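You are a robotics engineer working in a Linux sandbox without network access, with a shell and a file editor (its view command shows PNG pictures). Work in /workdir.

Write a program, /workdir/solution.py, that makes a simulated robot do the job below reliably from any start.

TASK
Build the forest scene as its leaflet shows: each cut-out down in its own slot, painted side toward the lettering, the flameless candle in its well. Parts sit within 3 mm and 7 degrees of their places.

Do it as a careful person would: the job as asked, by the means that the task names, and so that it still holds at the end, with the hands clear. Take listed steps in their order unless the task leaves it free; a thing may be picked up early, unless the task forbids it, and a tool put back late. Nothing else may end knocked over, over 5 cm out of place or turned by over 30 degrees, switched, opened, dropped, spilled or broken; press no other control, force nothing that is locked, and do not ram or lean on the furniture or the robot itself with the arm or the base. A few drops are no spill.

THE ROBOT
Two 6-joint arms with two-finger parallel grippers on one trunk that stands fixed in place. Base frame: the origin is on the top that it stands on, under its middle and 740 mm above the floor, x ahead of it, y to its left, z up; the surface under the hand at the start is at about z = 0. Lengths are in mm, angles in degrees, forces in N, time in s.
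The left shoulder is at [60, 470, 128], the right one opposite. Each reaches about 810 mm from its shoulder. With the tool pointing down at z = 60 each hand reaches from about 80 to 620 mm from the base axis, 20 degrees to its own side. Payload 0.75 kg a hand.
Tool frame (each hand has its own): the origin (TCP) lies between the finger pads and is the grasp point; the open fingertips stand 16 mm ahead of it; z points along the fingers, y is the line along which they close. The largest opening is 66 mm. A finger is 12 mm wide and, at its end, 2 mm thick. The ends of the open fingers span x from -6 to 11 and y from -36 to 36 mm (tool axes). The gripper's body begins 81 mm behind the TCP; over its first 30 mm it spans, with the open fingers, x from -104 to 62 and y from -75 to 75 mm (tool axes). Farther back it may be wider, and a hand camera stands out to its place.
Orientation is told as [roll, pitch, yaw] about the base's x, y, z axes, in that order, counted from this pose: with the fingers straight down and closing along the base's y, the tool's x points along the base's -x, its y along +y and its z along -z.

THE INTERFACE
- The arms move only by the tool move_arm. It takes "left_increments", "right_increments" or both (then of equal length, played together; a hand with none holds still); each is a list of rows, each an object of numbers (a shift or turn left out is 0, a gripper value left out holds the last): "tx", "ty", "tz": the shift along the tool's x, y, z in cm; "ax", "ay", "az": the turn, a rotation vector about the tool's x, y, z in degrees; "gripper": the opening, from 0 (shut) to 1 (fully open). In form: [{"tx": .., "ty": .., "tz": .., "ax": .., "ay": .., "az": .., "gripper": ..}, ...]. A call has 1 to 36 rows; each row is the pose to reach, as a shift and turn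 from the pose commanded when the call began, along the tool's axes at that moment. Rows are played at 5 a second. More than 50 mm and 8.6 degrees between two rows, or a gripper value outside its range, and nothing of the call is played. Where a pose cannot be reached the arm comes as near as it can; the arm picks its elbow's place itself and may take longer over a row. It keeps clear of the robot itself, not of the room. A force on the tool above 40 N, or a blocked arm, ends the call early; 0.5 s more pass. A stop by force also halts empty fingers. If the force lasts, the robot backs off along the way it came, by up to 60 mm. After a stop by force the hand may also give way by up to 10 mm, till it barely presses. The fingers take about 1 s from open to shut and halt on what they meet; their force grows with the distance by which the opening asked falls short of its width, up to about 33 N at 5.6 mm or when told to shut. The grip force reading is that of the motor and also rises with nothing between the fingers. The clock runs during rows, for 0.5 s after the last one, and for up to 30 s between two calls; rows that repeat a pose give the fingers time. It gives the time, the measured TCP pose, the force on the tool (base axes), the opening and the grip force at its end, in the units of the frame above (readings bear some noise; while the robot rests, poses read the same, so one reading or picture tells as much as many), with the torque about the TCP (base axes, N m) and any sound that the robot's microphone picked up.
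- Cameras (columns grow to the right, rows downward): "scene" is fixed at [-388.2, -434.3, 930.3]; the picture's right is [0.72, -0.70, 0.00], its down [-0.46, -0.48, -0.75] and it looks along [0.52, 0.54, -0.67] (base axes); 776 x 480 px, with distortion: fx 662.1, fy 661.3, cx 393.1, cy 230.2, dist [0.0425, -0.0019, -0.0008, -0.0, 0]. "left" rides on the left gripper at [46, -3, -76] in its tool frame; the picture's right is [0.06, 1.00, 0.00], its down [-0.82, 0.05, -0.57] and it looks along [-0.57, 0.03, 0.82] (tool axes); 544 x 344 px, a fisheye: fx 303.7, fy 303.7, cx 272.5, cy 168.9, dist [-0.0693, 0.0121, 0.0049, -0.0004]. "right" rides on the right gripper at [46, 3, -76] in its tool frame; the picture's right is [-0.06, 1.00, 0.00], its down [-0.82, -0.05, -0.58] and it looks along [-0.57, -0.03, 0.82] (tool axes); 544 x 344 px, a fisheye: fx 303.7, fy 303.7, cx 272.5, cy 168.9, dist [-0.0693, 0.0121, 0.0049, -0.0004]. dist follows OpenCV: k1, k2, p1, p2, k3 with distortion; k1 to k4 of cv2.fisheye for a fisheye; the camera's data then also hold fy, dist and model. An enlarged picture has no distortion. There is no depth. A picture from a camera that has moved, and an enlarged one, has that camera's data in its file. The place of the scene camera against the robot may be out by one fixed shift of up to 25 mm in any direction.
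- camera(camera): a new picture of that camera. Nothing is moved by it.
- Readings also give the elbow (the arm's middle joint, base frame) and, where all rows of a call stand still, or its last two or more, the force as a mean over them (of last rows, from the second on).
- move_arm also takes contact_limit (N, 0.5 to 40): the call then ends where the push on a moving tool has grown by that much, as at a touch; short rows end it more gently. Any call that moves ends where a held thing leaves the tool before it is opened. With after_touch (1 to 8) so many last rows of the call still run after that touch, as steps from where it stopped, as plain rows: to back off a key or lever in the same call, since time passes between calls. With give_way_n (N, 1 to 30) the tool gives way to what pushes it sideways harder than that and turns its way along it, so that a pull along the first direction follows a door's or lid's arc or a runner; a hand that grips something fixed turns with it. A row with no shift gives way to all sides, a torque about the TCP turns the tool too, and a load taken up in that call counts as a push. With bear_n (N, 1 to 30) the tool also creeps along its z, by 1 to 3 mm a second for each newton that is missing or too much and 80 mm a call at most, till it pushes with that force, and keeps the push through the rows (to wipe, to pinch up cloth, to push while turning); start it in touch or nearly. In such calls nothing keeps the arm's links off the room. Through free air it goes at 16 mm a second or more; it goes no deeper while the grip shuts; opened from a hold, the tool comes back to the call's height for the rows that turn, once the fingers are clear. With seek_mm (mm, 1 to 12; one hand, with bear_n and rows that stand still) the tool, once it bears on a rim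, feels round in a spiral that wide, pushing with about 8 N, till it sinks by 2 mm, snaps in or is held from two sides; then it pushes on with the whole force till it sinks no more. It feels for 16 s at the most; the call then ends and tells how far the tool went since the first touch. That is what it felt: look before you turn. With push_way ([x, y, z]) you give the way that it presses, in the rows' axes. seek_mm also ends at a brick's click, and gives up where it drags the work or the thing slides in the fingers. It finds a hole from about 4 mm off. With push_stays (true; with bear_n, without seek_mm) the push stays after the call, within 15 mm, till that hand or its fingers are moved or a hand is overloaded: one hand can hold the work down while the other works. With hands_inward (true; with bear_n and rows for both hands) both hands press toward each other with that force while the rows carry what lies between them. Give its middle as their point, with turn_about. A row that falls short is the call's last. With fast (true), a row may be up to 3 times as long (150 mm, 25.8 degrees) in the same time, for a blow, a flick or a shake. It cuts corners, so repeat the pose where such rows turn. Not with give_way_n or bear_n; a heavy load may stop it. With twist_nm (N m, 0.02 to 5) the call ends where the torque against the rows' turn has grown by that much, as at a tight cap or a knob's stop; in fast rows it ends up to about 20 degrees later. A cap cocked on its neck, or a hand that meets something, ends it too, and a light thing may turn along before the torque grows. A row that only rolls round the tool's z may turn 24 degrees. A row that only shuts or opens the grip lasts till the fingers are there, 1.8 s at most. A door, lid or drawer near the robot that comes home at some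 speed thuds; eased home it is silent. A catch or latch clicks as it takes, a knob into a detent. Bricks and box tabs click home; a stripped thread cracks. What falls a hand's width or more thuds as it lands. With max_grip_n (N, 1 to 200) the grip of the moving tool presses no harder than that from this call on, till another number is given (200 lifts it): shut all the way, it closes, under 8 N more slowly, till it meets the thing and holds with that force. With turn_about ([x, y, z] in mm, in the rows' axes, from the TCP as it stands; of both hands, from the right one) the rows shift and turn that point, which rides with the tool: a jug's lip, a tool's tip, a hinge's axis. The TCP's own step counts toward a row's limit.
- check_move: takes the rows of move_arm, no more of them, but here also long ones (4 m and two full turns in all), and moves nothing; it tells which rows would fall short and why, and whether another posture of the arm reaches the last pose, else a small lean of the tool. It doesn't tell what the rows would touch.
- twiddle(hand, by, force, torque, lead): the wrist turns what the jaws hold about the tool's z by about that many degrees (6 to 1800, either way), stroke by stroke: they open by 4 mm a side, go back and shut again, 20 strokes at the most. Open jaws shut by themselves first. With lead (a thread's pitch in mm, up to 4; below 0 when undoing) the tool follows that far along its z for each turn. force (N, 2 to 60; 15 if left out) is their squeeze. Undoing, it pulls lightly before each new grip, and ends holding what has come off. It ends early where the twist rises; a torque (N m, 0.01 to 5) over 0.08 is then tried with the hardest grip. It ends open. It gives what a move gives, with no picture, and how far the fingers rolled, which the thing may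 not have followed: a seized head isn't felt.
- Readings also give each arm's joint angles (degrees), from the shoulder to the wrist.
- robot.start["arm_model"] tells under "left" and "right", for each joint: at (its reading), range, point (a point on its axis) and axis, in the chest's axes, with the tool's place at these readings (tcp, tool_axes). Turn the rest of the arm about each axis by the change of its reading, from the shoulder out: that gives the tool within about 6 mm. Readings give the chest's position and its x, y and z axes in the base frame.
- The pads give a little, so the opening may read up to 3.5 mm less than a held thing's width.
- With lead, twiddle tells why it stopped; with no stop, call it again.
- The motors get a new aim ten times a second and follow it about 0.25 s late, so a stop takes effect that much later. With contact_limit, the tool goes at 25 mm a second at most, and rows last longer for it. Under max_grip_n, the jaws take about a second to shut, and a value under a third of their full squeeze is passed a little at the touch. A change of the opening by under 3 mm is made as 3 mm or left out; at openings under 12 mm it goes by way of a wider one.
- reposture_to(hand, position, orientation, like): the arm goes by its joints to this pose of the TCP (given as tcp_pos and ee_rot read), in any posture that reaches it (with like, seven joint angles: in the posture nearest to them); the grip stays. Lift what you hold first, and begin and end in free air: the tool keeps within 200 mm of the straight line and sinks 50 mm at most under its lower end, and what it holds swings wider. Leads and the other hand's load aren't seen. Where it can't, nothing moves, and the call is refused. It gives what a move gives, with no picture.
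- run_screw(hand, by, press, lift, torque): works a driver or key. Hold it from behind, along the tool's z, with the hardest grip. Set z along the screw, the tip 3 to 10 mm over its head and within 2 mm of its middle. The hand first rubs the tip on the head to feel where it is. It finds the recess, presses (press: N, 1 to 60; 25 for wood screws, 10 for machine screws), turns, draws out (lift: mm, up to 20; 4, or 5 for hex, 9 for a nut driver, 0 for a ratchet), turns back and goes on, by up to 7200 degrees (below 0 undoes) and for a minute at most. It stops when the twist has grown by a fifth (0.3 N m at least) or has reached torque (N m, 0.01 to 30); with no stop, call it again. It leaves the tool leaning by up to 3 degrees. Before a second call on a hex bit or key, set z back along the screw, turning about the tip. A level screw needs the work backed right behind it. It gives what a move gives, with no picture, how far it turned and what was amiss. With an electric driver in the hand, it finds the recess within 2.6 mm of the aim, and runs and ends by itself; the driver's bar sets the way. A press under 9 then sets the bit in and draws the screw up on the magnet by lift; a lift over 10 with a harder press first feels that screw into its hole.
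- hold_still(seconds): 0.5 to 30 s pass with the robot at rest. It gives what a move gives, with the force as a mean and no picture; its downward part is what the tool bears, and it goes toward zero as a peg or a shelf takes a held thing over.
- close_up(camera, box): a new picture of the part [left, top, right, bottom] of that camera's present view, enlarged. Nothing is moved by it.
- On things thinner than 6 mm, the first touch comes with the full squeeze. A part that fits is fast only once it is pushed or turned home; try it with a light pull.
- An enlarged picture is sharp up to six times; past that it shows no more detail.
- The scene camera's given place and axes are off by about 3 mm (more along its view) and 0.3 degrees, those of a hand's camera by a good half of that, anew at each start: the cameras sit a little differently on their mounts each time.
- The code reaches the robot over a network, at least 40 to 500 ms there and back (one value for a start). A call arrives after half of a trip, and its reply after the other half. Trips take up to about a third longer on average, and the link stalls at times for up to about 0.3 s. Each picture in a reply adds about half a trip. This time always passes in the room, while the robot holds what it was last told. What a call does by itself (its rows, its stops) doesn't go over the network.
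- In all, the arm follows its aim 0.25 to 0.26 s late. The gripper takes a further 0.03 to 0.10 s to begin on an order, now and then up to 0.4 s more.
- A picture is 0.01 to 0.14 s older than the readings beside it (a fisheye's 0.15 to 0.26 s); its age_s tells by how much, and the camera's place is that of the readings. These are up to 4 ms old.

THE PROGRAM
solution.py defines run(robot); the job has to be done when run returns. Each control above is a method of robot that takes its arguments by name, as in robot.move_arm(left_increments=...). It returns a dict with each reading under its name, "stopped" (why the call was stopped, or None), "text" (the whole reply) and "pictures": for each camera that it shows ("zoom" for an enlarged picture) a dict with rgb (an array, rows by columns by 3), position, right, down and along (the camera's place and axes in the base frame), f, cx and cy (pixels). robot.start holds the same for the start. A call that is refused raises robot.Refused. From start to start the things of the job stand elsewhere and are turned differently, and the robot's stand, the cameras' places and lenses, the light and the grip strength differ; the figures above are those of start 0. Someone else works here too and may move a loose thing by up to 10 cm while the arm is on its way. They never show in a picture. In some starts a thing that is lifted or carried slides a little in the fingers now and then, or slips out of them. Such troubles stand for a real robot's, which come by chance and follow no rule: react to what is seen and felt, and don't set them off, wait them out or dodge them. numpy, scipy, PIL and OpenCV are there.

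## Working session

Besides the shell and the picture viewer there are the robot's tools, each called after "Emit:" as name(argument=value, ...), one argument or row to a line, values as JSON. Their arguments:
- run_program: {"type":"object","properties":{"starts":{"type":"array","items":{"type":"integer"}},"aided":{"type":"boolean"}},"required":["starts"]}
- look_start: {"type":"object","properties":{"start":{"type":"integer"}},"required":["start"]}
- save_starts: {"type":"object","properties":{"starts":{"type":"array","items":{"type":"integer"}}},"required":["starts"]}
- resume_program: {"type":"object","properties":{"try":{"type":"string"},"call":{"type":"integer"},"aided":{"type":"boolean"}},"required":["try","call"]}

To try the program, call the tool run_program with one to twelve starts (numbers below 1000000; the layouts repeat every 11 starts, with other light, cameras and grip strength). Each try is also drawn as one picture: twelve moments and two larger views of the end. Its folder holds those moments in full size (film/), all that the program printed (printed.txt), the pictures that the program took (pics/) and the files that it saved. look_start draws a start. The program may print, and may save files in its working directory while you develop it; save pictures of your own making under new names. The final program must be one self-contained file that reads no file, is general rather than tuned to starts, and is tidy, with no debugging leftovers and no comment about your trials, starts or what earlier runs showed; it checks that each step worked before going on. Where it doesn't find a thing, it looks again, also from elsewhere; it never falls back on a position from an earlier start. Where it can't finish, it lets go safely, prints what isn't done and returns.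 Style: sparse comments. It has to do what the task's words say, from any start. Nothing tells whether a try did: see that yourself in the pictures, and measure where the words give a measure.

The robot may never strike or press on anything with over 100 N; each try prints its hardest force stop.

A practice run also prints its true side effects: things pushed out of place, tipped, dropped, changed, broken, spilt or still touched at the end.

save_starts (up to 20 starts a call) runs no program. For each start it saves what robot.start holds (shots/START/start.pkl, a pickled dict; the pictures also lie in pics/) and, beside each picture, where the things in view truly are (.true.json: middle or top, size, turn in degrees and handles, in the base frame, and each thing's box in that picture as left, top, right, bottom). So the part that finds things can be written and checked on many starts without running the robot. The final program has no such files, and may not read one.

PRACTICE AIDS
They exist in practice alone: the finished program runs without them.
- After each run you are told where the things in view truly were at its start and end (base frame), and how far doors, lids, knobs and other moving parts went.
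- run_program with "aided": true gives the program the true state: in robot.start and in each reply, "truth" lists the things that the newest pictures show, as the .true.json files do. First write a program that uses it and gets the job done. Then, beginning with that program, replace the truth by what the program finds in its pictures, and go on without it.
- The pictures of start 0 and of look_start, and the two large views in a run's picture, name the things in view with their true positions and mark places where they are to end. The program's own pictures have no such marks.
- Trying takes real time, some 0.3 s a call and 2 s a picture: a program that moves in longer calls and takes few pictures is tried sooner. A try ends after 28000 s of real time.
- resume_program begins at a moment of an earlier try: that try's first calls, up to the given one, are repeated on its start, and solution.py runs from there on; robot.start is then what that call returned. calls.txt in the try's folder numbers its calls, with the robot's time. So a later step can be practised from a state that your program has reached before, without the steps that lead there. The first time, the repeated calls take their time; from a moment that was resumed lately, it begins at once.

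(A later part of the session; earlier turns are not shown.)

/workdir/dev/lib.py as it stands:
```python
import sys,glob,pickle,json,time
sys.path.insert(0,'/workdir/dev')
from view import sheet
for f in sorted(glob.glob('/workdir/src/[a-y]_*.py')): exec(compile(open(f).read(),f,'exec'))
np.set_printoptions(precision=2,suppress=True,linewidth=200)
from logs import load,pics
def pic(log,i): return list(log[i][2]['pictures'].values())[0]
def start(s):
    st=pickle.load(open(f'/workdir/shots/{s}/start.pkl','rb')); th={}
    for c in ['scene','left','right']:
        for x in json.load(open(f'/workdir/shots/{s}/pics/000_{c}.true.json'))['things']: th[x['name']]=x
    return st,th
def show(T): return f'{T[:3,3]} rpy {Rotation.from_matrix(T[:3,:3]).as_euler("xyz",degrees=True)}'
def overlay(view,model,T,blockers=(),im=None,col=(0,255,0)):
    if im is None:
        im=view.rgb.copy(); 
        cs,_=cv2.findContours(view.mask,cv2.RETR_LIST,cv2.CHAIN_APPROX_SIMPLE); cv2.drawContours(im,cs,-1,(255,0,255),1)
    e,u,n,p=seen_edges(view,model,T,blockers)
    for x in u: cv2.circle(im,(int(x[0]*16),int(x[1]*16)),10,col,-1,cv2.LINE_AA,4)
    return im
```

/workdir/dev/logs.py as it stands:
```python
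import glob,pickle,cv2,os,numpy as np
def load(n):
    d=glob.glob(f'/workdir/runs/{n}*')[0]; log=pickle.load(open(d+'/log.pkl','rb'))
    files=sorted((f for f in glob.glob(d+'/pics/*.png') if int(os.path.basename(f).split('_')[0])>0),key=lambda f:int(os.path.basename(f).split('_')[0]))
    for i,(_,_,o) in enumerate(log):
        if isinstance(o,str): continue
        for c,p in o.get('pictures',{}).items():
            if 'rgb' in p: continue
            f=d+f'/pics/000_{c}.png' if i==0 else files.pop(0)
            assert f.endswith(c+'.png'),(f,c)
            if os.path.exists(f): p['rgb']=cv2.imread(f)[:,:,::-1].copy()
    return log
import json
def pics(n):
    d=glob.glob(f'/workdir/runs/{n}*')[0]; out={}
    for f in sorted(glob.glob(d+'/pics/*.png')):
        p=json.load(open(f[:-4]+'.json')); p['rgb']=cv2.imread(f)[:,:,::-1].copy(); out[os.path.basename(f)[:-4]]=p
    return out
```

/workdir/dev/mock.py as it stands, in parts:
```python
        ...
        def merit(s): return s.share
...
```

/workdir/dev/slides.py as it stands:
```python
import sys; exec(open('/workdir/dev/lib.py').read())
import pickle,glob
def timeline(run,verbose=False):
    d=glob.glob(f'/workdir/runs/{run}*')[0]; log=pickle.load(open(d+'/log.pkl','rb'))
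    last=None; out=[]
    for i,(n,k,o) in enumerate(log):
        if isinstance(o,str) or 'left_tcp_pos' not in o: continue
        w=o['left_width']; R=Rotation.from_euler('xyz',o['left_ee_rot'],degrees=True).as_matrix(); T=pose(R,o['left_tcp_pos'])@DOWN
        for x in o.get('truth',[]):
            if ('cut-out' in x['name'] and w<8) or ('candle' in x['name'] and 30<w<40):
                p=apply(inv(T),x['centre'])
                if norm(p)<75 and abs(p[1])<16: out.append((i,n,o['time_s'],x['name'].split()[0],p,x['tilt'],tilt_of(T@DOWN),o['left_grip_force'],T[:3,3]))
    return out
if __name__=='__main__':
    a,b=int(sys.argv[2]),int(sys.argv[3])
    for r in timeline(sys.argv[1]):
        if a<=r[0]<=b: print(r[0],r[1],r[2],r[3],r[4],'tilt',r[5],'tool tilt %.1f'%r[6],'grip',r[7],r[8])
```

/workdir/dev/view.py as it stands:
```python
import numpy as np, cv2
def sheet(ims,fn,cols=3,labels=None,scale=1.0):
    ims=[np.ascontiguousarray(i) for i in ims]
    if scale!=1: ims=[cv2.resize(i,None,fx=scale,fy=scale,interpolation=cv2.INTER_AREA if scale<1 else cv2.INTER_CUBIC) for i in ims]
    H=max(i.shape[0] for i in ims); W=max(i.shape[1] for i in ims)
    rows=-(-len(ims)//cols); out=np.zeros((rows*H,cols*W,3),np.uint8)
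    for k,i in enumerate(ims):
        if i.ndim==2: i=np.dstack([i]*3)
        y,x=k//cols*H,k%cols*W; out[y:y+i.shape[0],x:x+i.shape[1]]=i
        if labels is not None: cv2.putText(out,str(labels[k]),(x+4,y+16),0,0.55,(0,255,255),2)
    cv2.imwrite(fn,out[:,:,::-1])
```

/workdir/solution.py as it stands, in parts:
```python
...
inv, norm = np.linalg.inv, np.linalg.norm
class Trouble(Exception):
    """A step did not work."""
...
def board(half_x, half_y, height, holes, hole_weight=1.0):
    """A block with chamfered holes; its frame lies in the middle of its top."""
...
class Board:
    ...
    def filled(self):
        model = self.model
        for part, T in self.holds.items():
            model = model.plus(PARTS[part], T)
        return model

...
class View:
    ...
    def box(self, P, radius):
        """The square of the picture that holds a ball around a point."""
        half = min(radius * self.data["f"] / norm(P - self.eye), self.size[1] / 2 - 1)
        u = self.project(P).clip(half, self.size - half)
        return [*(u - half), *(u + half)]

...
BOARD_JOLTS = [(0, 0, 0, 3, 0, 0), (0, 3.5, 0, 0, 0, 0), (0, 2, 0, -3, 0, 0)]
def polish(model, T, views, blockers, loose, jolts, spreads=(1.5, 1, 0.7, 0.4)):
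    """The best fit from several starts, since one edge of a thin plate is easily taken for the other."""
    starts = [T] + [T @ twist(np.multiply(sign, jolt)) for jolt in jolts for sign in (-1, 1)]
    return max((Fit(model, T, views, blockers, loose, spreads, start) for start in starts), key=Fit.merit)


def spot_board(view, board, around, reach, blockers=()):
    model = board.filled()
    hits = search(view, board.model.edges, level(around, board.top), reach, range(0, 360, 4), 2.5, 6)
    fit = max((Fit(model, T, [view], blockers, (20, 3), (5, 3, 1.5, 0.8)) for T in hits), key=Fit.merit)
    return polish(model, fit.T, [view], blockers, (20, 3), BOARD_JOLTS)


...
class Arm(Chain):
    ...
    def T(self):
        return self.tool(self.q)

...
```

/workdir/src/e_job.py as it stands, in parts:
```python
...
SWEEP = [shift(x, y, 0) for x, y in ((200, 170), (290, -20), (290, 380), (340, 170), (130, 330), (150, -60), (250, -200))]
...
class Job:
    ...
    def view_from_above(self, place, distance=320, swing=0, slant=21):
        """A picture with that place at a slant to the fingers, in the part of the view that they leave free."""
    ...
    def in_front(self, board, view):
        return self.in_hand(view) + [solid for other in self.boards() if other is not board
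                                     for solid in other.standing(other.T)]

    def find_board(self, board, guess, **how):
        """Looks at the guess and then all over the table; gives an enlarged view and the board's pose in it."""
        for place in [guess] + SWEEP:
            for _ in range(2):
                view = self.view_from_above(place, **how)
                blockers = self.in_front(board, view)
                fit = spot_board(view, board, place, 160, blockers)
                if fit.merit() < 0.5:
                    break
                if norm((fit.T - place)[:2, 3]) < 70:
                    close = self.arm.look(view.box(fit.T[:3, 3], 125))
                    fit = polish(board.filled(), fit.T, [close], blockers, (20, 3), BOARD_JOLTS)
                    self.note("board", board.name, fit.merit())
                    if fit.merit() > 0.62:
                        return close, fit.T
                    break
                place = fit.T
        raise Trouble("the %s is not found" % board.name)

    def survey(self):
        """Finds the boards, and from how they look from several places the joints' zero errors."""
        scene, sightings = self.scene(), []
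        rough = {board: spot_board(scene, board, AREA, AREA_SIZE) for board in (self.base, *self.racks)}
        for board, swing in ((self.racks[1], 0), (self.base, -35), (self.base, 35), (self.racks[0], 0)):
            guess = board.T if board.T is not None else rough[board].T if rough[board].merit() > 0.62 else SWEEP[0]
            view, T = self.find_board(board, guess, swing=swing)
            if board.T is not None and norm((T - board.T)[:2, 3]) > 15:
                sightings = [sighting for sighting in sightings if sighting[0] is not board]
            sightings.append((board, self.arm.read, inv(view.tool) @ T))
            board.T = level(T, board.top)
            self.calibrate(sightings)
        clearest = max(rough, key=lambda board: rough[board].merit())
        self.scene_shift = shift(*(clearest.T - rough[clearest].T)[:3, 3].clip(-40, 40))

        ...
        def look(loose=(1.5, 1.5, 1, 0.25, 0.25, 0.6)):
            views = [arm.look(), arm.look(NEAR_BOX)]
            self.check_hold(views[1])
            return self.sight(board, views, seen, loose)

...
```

```bash
cd /workdir && grep -v "fit\[" runs/022_start11/debug.txt | grep -E "resumed|offset|board|review|====|TROUBLE" | sed 's/ base \[.*//; s/F \[[^]]*\]//' | cut -c1-230; grep -A12 "==== cabin" runs/022_start11/debug.txt | cut -c1-200
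```

```text
resumed {'mountain', 'candle'} [['cabin', 'bear'], ['forest', 'fir', 'moose']]
[13] board rack 0.91  
[13] offset [ -0.00  -0.05  -0.05   1.92  -0.46   0.24] ['[281.09 -53.80  16.00] [  0.00   0.00 -93.44]']  
[16] board base 0.8  
[16] offset [ -0.00  -0.14   0.06   1.41  -0.44   1.67] ['[182.11 163.57  30.00] [  0.00   0.00 -35.52]', '[285.85 -51.20  16.00] [  0.00   0.00 -91.98]']  
[19] board base 0.8  
[19] offset [  0.00  -0.04  -0.05   1.27  -0.43   2.78] ['[185.59 163.02  30.00] [  0.00   0.00 -34.50]', '[288.30 -50.94  16.00] [  0.00   0.00 -90.87]']  
[22] board rack 0.49  
[25] board rack 0.51  
[28] board rack 0.75  
[28] offset [  0.00   0.12  -0.20   1.33  -0.27   2.66] ['[184.88 163.14  30.00] [  0.00   0.00 -34.62]', '[287.20 -46.99  16.00] [  0.00   0.00 -90.80]', '[287.52 -50.78  16.00] [  0.00   0.00 -91.00]']  
[28] ==== forest grasp [-21.51   0.00  84.72] [  0.00 -27.00   0.00] cpu 0.4  
[43] board base 0.87  
[61] board base 0.88  
[62] review seen mountain 0.86 [ -0.70   4.13  -0.12  -3.28  -0.05  -0.07]  T -1 5 foot -12 tilt 4
[63] review seen candle 0.65 [ -0.10   0.17   0.89   0.28  -0.04  -0.00]  T 0 1 foot -12 tilt 0
[64] review seen forest 0.89 [  0.23   0.05  -0.46  -0.25  -0.22  -0.04]  T 0 0 foot -12 tilt 0
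[64] ==== mountain grasp [  3.50   0.00 108.00] [  0.00   0.00   0.00] cpu 0.6  
[75] board base 0.93  
[76] review seen mountain 0.86 [ -0.58  -0.59   0.46   0.45  -0.00  -0.05]  T -1 -0 foot -12 tilt 0
[77] review seen candle 0.65 [  0.03   0.09   1.36   0.21   0.01   0.00]  T 0 1 foot -12 tilt 0
[78] review seen forest 0.9 [  0.35  -0.03   0.20  -0.26  -0.18  -0.06]  T 0 0 foot -12 tilt 0
[78] ==== fir grasp [  2.21   0.00  88.45] [  0.00  -9.00   0.00] cpu 0.6  
[94] board base 0.89  
[112] board base 0.91  
[113] review seen mountain 0.86 [ -0.50  -0.27   0.12   0.20  -0.02  -0.06]  T -1 -0 foot -12 tilt 0
[114] review seen candle 0.65 [  0.09   0.18   1.21   0.10   0.06   0.00]  T 0 1 foot -12 tilt 0
[115] review seen forest 0.9 [  0.46   0.11   0.21  -0.42  -0.11  -0.13]  T 0 0 foot -12 tilt 0
[116] review seen fir 0.76 [ -0.21  -0.43   0.19   0.37   0.25  -0.02]  T -1 -0 foot -12 tilt 0
[116] ==== cabin grasp [ -1.50   0.00  70.00] [  0.00   0.00 180.00] cpu 0.4  
[122] TROUBLE the grip on the cabin failed  
[125] TROUBLE the cabin is lost  
[128] TROUBLE the cabin is lost  
[131] TROUBLE the cabin is lost  
[134] TROUBLE the cabin is lost  
[137] TROUBLE the cabin is lost  
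[140] ==== moose grasp [ 15.50   0.00  56.00] [  0.00   0.00   0.00] cpu 0.9  
[156] board base 0.87  
[174] board base 0.91  
[175] review seen mountain 0.85 [ -0.49  -0.22   0.10   0.15   0.02  -0.03]  T -1 -0 foot -12 tilt 0
[176] review seen candle 0.65 [  0.16   0.17   1.14  -0.20   0.07  -0.00]  T 0 1 foot -12 tilt 0
[177] review seen forest 0.9 [  0.49   0.18   0.14  -0.47  -0.10  -0.08]  T 0 0 foot -12 tilt 0
[178] review seen fir 0.75 [  0.10  -0.67   0.37   0.73   0.83   0.10]  T -1 -0 foot -12 tilt 0
[179] review seen moose 0.76 [ -0.35  -0.18   0.23   0.32  -0.01  -0.01]  T 2 1 foot -12 tilt 0
[179] ==== bear grasp [ -0.71   0.00  44.35] [  0.00   9.00 180.00] cpu 0.5  
[185] TROUBLE the grip on the bear failed  
[188] TROUBLE the bear is lost  
[191] TROUBLE the bear is lost  
[194] TROUBLE the bear is lost  
[197] TROUBLE the bear is lost  
[200] TROUBLE the bear is lost  
[116] ==== cabin grasp [ -1.50   0.00  70.00] [  0.00   0.00 180.00] cpu 0.4 F [-1, -2, 6] 
   fit[118] model    share 0.63 len  481 moved [  3.32  -0.31  -1.49   0.18  -0.18   0.20] at [286.85 -50.31  14.51] [  0.18  -0.18 -90.60]
   fit[120] model    share 0.64 len  402 moved [ -0.45  -0.05  -0.57  -0.23   0.03  -0.17] at [286.81 -49.86  13.94] [ -0.05  -0.15 -90.76]
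[122] TROUBLE the grip on the cabin failed F [-4, 6, 2] 
[125] TROUBLE the cabin is lost F [-9, 21, -10] 
[128] TROUBLE the cabin is lost F [-12, 25, -10] 
[131] TROUBLE the cabin is lost F [-6, 16, -6] 
[134] TROUBLE the cabin is lost F [-11, 23, -9] 
[137] TROUBLE the cabin is lost F [-11, 25, -11] 
[140] ==== moose grasp [ 15.50   0.00  56.00] [  0.00   0.00   0.00] cpu 0.9 F [-11, 26, -11] 
   fit[143] model    share 0.86 len  581 moved [  0.68   0.46  -1.41  -0.18   0.37  -0.04] at [287.97 -51.47  14.59] [ -0.18   0.37 -91.04]
   fit[145] model    share 0.89 len  373 moved [  0.28   0.21  -0.10   0.12  -0.03  -0.00] at [288.18 -51.75  14.49] [ -0.06   0.34 -91.05]
   fit[151] moose    share 0.88 len  375 moved [ -1.28 -11.63  -2.08  -1.12   0.27   0.53] at [288.65 181.83 262.03] [ -1.12   0.48 -179.31]
```

```bash
cd /workdir && cat > /tmp/t7.py <<'E'
exec(open('/workdir/dev/slides.py').read().split("if __name__")[0])
for d in sorted(glob.glob('runs/01[1-9]_*')+glob.glob('runs/020_*')):
    r=d.split('/')[-1]
    try: tl=timeline(r if r[-1]!='1' else r)
    except Exception as e: continue
    ev=[]; prev=None; n=0
    for x in tl:
        if prev is None or x[3]!=prev[3] or x[2]-prev[2]>40: t0=x; n+=1
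        elif abs(x[4][2]-prev[4][2])>3.2: ev.append(f'{x[3][:5]} {x[4][2]-prev[4][2]:+.0f}mm @{prev[2]-t0[2]:.0f}-{x[2]-t0[2]:.0f}s')
        prev=x
    print(r,'grip %.0f'%np.median([x[7] for x in tl]) if tl else '',n,ev)
E
sed -i "s#glob.glob(f'/workdir/runs/{run}\*')\[0\]#sorted(glob.glob(f'/workdir/runs/{run}*'))[0]#" dev/slides.py; sed -i "s#glob.glob(f'/workdir/runs/{n}\*')\[0\]#sorted(glob.glob(f'/workdir/runs/{n}*'))[0]#" dev/logs.py dev/replay.py; python3 /tmp/t7.py
```

```text
015_start4  0 []
016_start1  0 []
016_start6  0 []
017_start1 grip 33 7 ['flame +4mm @2-9s', 'fores +4mm @2-10s']
017_start2 grip 33 7 ['fir -4mm @32-35s', 'cabin +4mm @2-9s', 'bear +7mm @2-9s']
017_start3 grip 29 7 ['fores -5mm @4-13s']
017_start6 grip 33 1 []
018_start10 grip 33 6 ['flame -5mm @2-8s', 'fores -5mm @2-9s', 'fores -3mm @9-14s', 'moose +3mm @8-14s']
018_start2 grip 33 7 ['fores +5mm @17-19s']
018_start7  0 []
018_start8 grip 33 9 []
018_start9 grip 21 1 []
019_start0 grip 33 9 ['mount +10mm @9-18s', 'fores +3mm @2-10s']
019_start3 grip 29 7 []
019_start6 grip 33 7 []
019_start7 grip 26 3 ['mount +5mm @10-20s', 'fores +15mm @0-3s']
020_start10 grip 33 9 ['flame -3mm @2-10s', 'fores -5mm @2-10s', 'fores -4mm @10-20s', 'cabin +3mm @2-10s', 'moose +4mm @15-21s']
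020_start11 grip 21 7 []
020_start12 grip 33 7 ['mount +4mm @2-10s', 'fores +7mm @16-22s', 'cabin +3mm @2-10s', 'cabin -3mm @15-23s']
020_start13 grip 33 7 ['mount +3mm @2-10s', 'mount +6mm @20-23s', 'mount +6mm @39-42s', 'cabin +6mm @2-10s']
020_start14 grip 33 7 ['fores -4mm @2-10s', 'fir +4mm @2-10s']
020_start15 grip 33 7 ['cabin +4mm @0-2s']
020_start7 grip 26 9 ['fores +3mm @3-11s']
020_start9 grip 21 11 ['fores +7mm @2-10s', 'cabin -5mm @2-10s', 'moose +3mm @2-10s', 'bear +3mm @17-22s']
```

```bash
cd /workdir && python3 - <<'E'
p='src/e_job.py'; s=open(p).read()
old=s[s.index("    def find_board(self"):s.index("    def survey(self)")]
new='''    def is_other(self, board, fit, view):
        """Whether another board explains what was seen as well or better."""
        for other in (self.base, *self.racks):
            if other is not board and other.T is not None and norm((other.T - fit.T)[:2, 3]) < 90:
                return True
        return any(polish(rack.filled(), fit.T, [view], (), (20, 3), BOARD_JOLTS).merit() > fit.merit()
                   for rack in self.racks if board in self.racks and rack is not board)

    def find_board(self, board, guess, **how):
        """Looks at the guess and then all over the table; gives an enlarged view and the board's pose in it."""
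        for place in [guess] + SWEEP:
            for _ in range(2):
                view = self.view_from_above(place, **how)
                blockers = self.in_front(board, view)
                fit = spot_board(view, board, place, 160, blockers)
                if fit.merit() < 0.5:
                    break
                if norm((fit.T - place)[:2, 3]) < 70:
                    close = self.arm.look(view.box(fit.T[:3, 3], 125))
                    fit = polish(board.filled(), fit.T, [close], blockers, (20, 3), BOARD_JOLTS)
                    self.note("board", board.name, fit.merit())
                    if fit.merit() > 0.62 and not self.is_other(board, fit, close):
                        return close, fit.T
                    break
                place = fit.T
        raise Trouble("the %s is not found" % board.name)

'''
s=s.replace(old,new); open(p,'w').write(s)
E
cat > dev/build.sh <<'E'
#!/bin/bash
cd /workdir
if [ "$1" = final ]; then cat src/[a-y]_*.py | grep -v '^ *self\.note(' > solution.py; else cat src/*.py > solution.py; fi
python3 -c "import ast;ast.parse(open('solution.py').read())"
E
python3 dev/mock.py | tail -2; for r in 020_start7 020_start9 020_start10 020_start11 020_start12 020_start13 020_start14 020_start15; do grep -v "fit\[" runs/$r/debug.txt | grep -E "board" | head -5 | cut -d' ' -f1,3,4 | tr '\n' ' '; echo; done
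```

```text
The forest scene is built.
(177, 212, -38) ok 7 134 467 8.7
[10] rack 0.82 [13] base 0.85 [16] base 0.86 [19] rack 0.76 [33] base 0.84 
[12] rack 0.87 [15] base 0.88 [18] base 0.91 [21] rack 0.91 [36] base 0.89 
[8] rack 0.9 [11] base 0.87 [14] base 0.9 [17] rack 0.88 [31] base 0.88 
[8] rack 0.91 [11] base 0.9 [14] base 0.92 [17] rack 0.88 [32] base 0.9 
[8] rack 0.86 [11] base 0.85 [14] base 0.89 [17] rack 0.84 [32] base 0.84 
[12] rack 0.85 [15] base 0.87 [18] base 0.87 [21] rack 0.84 [35] base 0.84 
[10] rack 0.86 [13] base 0.86 [16] base 0.9 [19] rack 0.82 [35] base 0.84 
[12] rack 0.88 [15] base 0.9 [18] base 0.91 [21] rack 0.89 [35] base 0.89 
```

```bash
cd /workdir && dev/build.sh final && grep -n "note\|dropped" solution.py; wc solution.py
```

```text
928:            self.dropped(name)
1219:        """Looks at the scene from the front, and notes which of these parts sit in their places."""
1262:    def dropped(self, name):
 1295  8042 60538 solution.py
```

Emit:
run_program(
  starts=[100,101,102,103,104,105],
)

```text
start 100: the program ran to its end; ended at 486 s after 296 calls; force stops 0; side effects: none; picture: runs/023_start100/film.png
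truly, at the start (base frame, mm): slotted scene base middle [115.0, 198.0, 15.0], turned 147.0 degrees; mountain cut-out middle [375.0, 400.0, 77.0], turned -90.0 degrees; forest cut-out middle [375.0, 0.0, 58.0], turned -90.0 degrees; fir cut-out middle [290.0, 30.0, 59.0], turned -90.0 degrees; cabin cut-out middle [290.0, 415.0, 45.0], turned -90.0 degrees; moose cut-out middle [205.0, -23.0, 41.0], turned -90.0 degrees; bear cut-out middle [205.0, 372.0, 30.0], turned -90.0 degrees; flameless candle middle [287.0, 220.0, 23.0], turned 167.0 degrees; frayed buff middle [255.0, -280.0, 9.0], turned -70.0 degrees; forest scene leaflet middle [541.0, 288.0, 133.0], turned -91.0 degrees; brushroll leaflet middle [544.0, -300.0, 133.0], turned -90.0 degrees
truly, at the end (base frame, mm): slotted scene base middle [114.0, 197.0, 15.0], turned 148.0 degrees; mountain cut-out middle [85.0, 151.0, 89.0], turned 148.0 degrees; forest cut-out middle [131.0, 165.0, 70.0], turned 148.0 degrees; fir cut-out middle [176.0, 179.0, 71.0], turned 148.0 degrees; cabin cut-out middle [80.0, 240.0, 57.0], turned 148.0 degrees; moose cut-out middle [171.0, 225.0, 53.0], turned 148.0 degrees; bear cut-out middle [107.0, 266.0, 42.0], turned 147.0 degrees; flameless candle middle [56.0, 213.0, 41.0], turned -150.0 degrees; brass thumb nut middle [250.0, -439.0, 124.0], turned -136.0 degrees; clamping flange middle [250.0, -439.0, 109.0], turned -91.0 degrees; tan bristle ring middle [250.0, -439.0, 94.0], turned -91.0 degrees; buff middle [250.0, -439.0, 76.0], turned -91.0 degrees; black bristle ring middle [250.0, -440.0, 58.0], turned -90.0 degrees; black bristle ring middle [250.0, -440.0, 40.0], turned -90.0 degrees; frayed buff middle [255.0, -280.0, 9.0], turned -70.0 degrees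; brushroll stand middle [250.0, -439.0, 65.0], turned -91.0 degrees
The forest scene is built.

start 101: the program ran to its end; ended at 494 s after 286 calls; force stops 0; side effects: none; picture: runs/023_start101/film.png
truly, at the start (base frame, mm): slotted scene base middle [169.0, 214.0, 15.0], turned -179.0 degrees; mountain cut-out middle [375.0, 400.0, 77.0], turned -90.0 degrees; forest cut-out middle [375.0, 0.0, 58.0], turned -90.0 degrees; fir cut-out middle [290.0, 30.0, 59.0], turned -90.0 degrees; cabin cut-out middle [290.0, 415.0, 45.0], turned -90.0 degrees; moose cut-out middle [205.0, -22.0, 41.0], turned -90.0 degrees; bear cut-out middle [205.0, 372.0, 30.0], turned -90.0 degrees; flameless candle middle [356.0, 262.0, 23.0], turned 31.0 degrees; brass thumb nut middle [250.0, -440.0, 124.0], turned -145.0 degrees; clamping flange middle [251.0, -439.0, 109.0], turned -91.0 degrees; tan bristle ring middle [251.0, -439.0, 94.0], turned -91.0 degrees; buff middle [251.0, -439.0, 76.0], turned -91.0 degrees; black bristle ring middle [251.0, -440.0, 58.0], turned -91.0 degrees; black bristle ring middle [251.0, -440.0, 40.0], turned -91.0 degrees; brushroll stand middle [250.0, -440.0, 65.0], turned -91.0 degrees; brushroll leaflet middle [544.0, -300.0, 133.0], turned -90.0 degrees
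truly, at the end (base frame, mm): slotted scene base middle [169.0, 214.0, 15.0], turned -179.0 degrees; mountain cut-out middle [170.0, 160.0, 89.0], turned -179.0 degrees; forest cut-out middle [201.0, 196.0, 70.0], turned -179.0 degrees; fir cut-out middle [231.0, 233.0, 71.0], turned -179.0 degrees; cabin cut-out middle [117.0, 231.0, 57.0], turned -179.0 degrees; moose cut-out middle [200.0, 268.0, 53.0], turned -179.0 degrees; bear cut-out middle [126.0, 267.0, 42.0], turned -179.0 degrees; flameless candle middle [111.0, 194.0, 41.0], turned 48.0 degrees; brass thumb nut middle [250.0, -440.0, 124.0], turned -145.0 degrees; clamping flange middle [251.0, -439.0, 109.0], turned -91.0 degrees; tan bristle ring middle [251.0, -439.0, 94.0], turned -91.0 degrees; buff middle [251.0, -439.0, 76.0], turned -91.0 degrees; black bristle ring middle [251.0, -440.0, 58.0], turned -91.0 degrees; black bristle ring middle [251.0, -440.0, 40.0], turned -91.0 degrees; frayed buff middle [255.0, -280.0, 9.0], turned -70.0 degrees; brushroll stand middle [250.0, -440.0, 65.0], turned -91.0 degrees
The forest scene is built.

start 102: the program ran to its end; ended at 742 s after 394 calls; force stops 0; side effects: scene moose is still touched; picture: runs/023_start102/film.png
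truly, at the start (base frame, mm): slotted scene base middle [130.0, 184.0, 15.0], turned 105.0 degrees; mountain cut-out middle [375.0, 400.0, 77.0], turned -90.0 degrees; forest cut-out middle [375.0, 0.0, 58.0], turned -90.0 degrees; fir cut-out middle [290.0, 30.0, 59.0], turned -90.0 degrees; cabin cut-out middle [290.0, 415.0, 45.0], turned -90.0 degrees; moose cut-out middle [205.0, -23.0, 41.0], turned -90.0 degrees; bear cut-out middle [205.0, 372.0, 30.0], turned -90.0 degrees; flameless candle middle [329.0, 216.0, 23.0], turned 168.0 degrees; forest scene leaflet middle [509.0, 283.0, 133.0], turned -87.0 degrees; frayed buff middle [255.0, -280.0, 9.0], turned -70.0 degrees; brushroll leaflet middle [544.0, -300.0, 133.0], turned -90.0 degrees
truly, at the end (base frame, mm): slotted scene base middle [128.0, 189.0, 15.0], turned 106.0 degrees; mountain cut-out middle [76.0, 174.0, 89.0], turned 106.0 degrees; forest cut-out middle [120.0, 153.0, 70.0], turned 106.0 degrees; fir cut-out middle [171.0, 195.0, 33.0], turned -71.0 degrees; cabin cut-out middle [132.0, 243.0, 57.0], turned 106.0 degrees; moose cut-out middle [257.0, 163.0, 278.0], turned 179.0 degrees; bear cut-out middle [205.0, 372.0, 30.0], turned -90.0 degrees; flameless candle middle [96.0, 240.0, 41.0], turned 110.0 degrees; brass thumb nut middle [250.0, -439.0, 124.0], turned -135.0 degrees; clamping flange middle [250.0, -439.0, 109.0], turned -91.0 degrees; tan bristle ring middle [250.0, -439.0, 94.0], turned -91.0 degrees; buff middle [250.0, -439.0, 76.0], turned -91.0 degrees; black bristle ring middle [250.0, -439.0, 58.0], turned -91.0 degrees; forest scene leaflet middle [509.0, 283.0, 133.0], turned -87.0 degrees; black bristle ring middle [250.0, -439.0, 40.0], turned -91.0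 degrees; frayed buff middle [255.0, -280.0, 9.0], turned -70.0 degrees
Trouble: the fir does not go home
Trouble: the fir does not find its seat
Trouble: the fir has slipped out of the fingers
Trouble: the fir is lost
Trouble: the fir is lost
Trouble: the fir is lost
Trouble: the base is not where it was
Trouble: the moose does not go in
Trouble: the moose does not go in
Trouble: the moose does not find its seat
Trouble: the moose does not go in
Trouble: the moose does not find its seat
Trouble: there is no room to set the moose in
Not done: fir, moose, bear

start 103: the program ran to its end; ended at 523 s after 298 calls; force stops 0; side effects: none; picture: runs/023_start103/film.png
truly, at the start (base frame, mm): slotted scene base middle [177.0, 212.0, 15.0], turned -38.0 degrees; mountain cut-out middle [375.0, 400.0, 77.0], turned -90.0 degrees; forest cut-out middle [375.0, 0.0, 58.0], turned -90.0 degrees; fir cut-out middle [290.0, 30.0, 59.0], turned -90.0 degrees; cabin cut-out middle [290.0, 415.0, 45.0], turned -90.0 degrees; moose cut-out middle [205.0, -23.0, 41.0], turned -90.0 degrees; bear cut-out middle [205.0, 372.0, 30.0], turned -90.0 degrees; flameless candle middle [347.0, 166.0, 23.0], turned -108.0 degrees; forest scene leaflet middle [530.0, 173.0, 133.0], turned -90.0 degrees; frayed buff middle [255.0, -280.0, 9.0], turned -70.0 degrees; brushroll leaflet middle [544.0, -300.0, 133.0], turned -90.0 degrees
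truly, at the end (base frame, mm): slotted scene base middle [177.0, 212.0, 15.0], turned -38.0 degrees; mountain cut-out middle [210.0, 255.0, 89.0], turned -38.0 degrees; forest cut-out middle [163.0, 245.0, 70.0], turned -38.0 degrees; fir cut-out middle [116.0, 236.0, 71.0], turned -38.0 degrees; cabin cut-out middle [207.0, 166.0, 57.0], turned -38.0 degrees; moose cut-out middle [118.0, 189.0, 53.0], turned -38.0 degrees; bear cut-out middle [178.0, 143.0, 42.0], turned -37.0 degrees; flameless candle middle [233.0, 192.0, 41.0], turned 49.0 degrees; brass thumb nut middle [250.0, -436.0, 124.0], turned -135.0 degrees; clamping flange middle [250.0, -436.0, 109.0], turned -93.0 degrees; tan bristle ring middle [250.0, -436.0, 94.0], turned -93.0 degrees; buff middle [250.0, -436.0, 76.0], turned -93.0 degrees; black bristle ring middle [250.0, -436.0, 58.0], turned -93.0 degrees; black bristle ring middle [250.0, -436.0, 40.0], turned -93.0 degrees; frayed buff middle [255.0, -280.0, 9.0], turned -70.0 degrees; brushroll stand middle [250.0, -436.0, 65.0], turned -93.0 degrees
The forest scene is built.

start 104: the program ran to its end; ended at 654 s after 293 calls; force stops 0; side effects: none; picture: runs/023_start104/film.png
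truly, at the start (base frame, mm): slotted scene base middle [98.0, 176.0, 15.0], turned -50.0 degrees; mountain cut-out middle [375.0, 400.0, 77.0], turned -90.0 degrees; forest cut-out middle [375.0, 0.0, 58.0], turned -90.0 degrees; fir cut-out middle [290.0, 30.0, 59.0], turned -90.0 degrees; cabin cut-out middle [290.0, 415.0, 45.0], turned -90.0 degrees; moose cut-out middle [205.0, -22.0, 41.0], turned -90.0 degrees; bear cut-out middle [205.0, 372.0, 30.0], turned -90.0 degrees; flameless candle middle [336.0, 173.0, 23.0], turned -159.0 degrees; brass thumb nut middle [250.0, -440.0, 124.0], turned -66.0 degrees; clamping flange middle [251.0, -440.0, 109.0], turned -90.0 degrees; tan bristle ring middle [250.0, -440.0, 94.0], turned -90.0 degrees; buff middle [250.0, -440.0, 76.0], turned -90.0 degrees; black bristle ring middle [250.0, -440.0, 58.0], turned -90.0 degrees; black bristle ring middle [250.0, -440.0, 40.0], turned -90.0 degrees; brushroll stand middle [250.0, -440.0, 65.0], turned -90.0 degrees; brushroll leaflet middle [544.0, -300.0, 133.0], turned -90.0 degrees
truly, at the end (base frame, mm): slotted scene base middle [98.0, 176.0, 15.0], turned -50.0 degrees; mountain cut-out middle [139.0, 210.0, 89.0], turned -50.0 degrees; forest cut-out middle [91.0, 211.0, 70.0], turned -49.0 degrees; fir cut-out middle [44.0, 211.0, 71.0], turned -50.0 degrees; cabin cut-out middle [118.0, 124.0, 57.0], turned -49.0 degrees; moose cut-out middle [36.0, 166.0, 53.0], turned -49.0 degrees; bear cut-out middle [85.0, 107.0, 42.0], turned -49.0 degrees; flameless candle middle [150.0, 143.0, 41.0], turned -12.0 degrees; brass thumb nut middle [250.0, -440.0, 124.0], turned -66.0 degrees; clamping flange middle [251.0, -440.0, 109.0], turned -90.0 degrees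; tan bristle ring middle [250.0, -440.0, 94.0], turned -90.0 degrees; buff middle [250.0, -440.0, 76.0], turned -90.0 degrees; black bristle ring middle [250.0, -440.0, 58.0], turned -90.0 degrees; black bristle ring middle [250.0, -440.0, 40.0], turned -90.0 degrees; frayed buff middle [255.0, -280.0, 9.0], turned -70.0 degrees; brushroll stand middle [250.0, -440.0, 65.0], turned -90.0 degrees
The forest scene is built.

start 105: the program ran to its end; ended at 664 s after 315 calls; force stops 0; side effects: none; picture: runs/023_start105/film.png
truly, at the start (base frame, mm): slotted scene base middle [136.0, 209.0, 15.0], turned -50.0 degrees; mountain cut-out middle [375.0, 400.0, 77.0], turned -90.0 degrees; forest cut-out middle [375.0, 0.0, 58.0], turned -90.0 degrees; fir cut-out middle [290.0, 30.0, 59.0], turned -90.0 degrees; cabin cut-out middle [290.0, 415.0, 45.0], turned -90.0 degrees; moose cut-out middle [205.0, -23.0, 41.0], turned -90.0 degrees; bear cut-out middle [205.0, 372.0, 30.0], turned -90.0 degrees; flameless candle middle [139.0, -16.0, 23.0], turned 10.0 degrees; forest scene leaflet middle [537.0, 268.0, 133.0], turned -97.0 degrees; frayed buff middle [255.0, -280.0, 9.0], turned -70.0 degrees; carousel leaflet middle [513.0, 780.0, 133.0], turned 90.0 degrees; carousel post middle [690.0, 533.0, 80.0], turned 90.0 degrees; red ski school t-shirt middle [142.0, 760.0, 24.0], its own corners (two of the hem, then the upper outer ends) [[134.0, 790.0, 1.0], [122.0, 768.0, 1.0], [165.0, 711.0, 1.0], [61.0, 776.0, 7.0]], the middle of its top edge [202.0, 761.0, 10.0], 23% lying open; brushroll leaflet middle [544.0, -300.0, 133.0], turned -90.0 degrees; turntable spindle middle [690.0, 615.0, 94.0], turned 90.0 degrees
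truly, at the end (base frame, mm): slotted scene base middle [136.0, 208.0, 15.0], turned -50.0 degrees; mountain cut-out middle [178.0, 242.0, 89.0], turned -50.0 degrees; forest cut-out middle [130.0, 244.0, 70.0], turned -50.0 degrees; fir cut-out middle [83.0, 245.0, 71.0], turned -50.0 degrees; cabin cut-out middle [156.0, 156.0, 57.0], turned -50.0 degrees; moose cut-out middle [74.0, 199.0, 53.0], turned -50.0 degrees; bear cut-out middle [122.0, 140.0, 42.0], turned -50.0 degrees; flameless candle middle [187.0, 175.0, 41.0], turned 126.0 degrees; brass thumb nut middle [250.0, -439.0, 124.0], turned -134.0 degrees; clamping flange middle [250.0, -439.0, 109.0], turned -90.0 degrees; tan bristle ring middle [250.0, -439.0, 94.0], turned -90.0 degrees; buff middle [250.0, -439.0, 76.0], turned -90.0 degrees; black bristle ring middle [250.0, -439.0, 58.0], turned -90.0 degrees; black bristle ring middle [250.0, -439.0, 40.0], turned -90.0 degrees; frayed buff middle [255.0, -280.0, 9.0], turned -70.0 degrees; brushroll stand middle [250.0, -439.0, 65.0], turned -91.0 degrees
Trouble: the moose does not find its seat
The forest scene is built.
```

```bash
cd /workdir && ls && ls runs/023_start102 runs/023_start102/film && cat runs/023_start102/printed.txt && wc -l src/*.py solution.py
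```

```text
dev
pics
runs
shots
solution.py
src
start0
runs/023_start102:
calls.txt
film
film.png
pics
printed.txt
solution.py

runs/023_start102/film:
00_0s.png
01_21s.png
02_68s.png
03_92s.png
04_125s.png
05_176s.png
06_222s.png
07_318s.png
08_398s.png
09_496s.png
10_684s.png
11_742s.png
Trouble: the fir does not go home
Trouble: the fir does not find its seat
Trouble: the fir has slipped out of the fingers
Trouble: the fir is lost
Trouble: the fir is lost
Trouble: the fir is lost
Trouble: the base is not where it was
Trouble: the moose does not go in
Trouble: the moose does not go in
Trouble: the moose does not find its seat
Trouble: the moose does not go in
Trouble: the moose does not find its seat
Trouble: there is no room to set the moose in
Not done: fir, moose, bear
   274 src/a_geometry.py
   250 src/b_vision.py
   199 src/c_arm.py
    94 src/d_room.py
   487 src/e_job.py
   125 src/z_debug.py
  1295 solution.py
  2724 total
```

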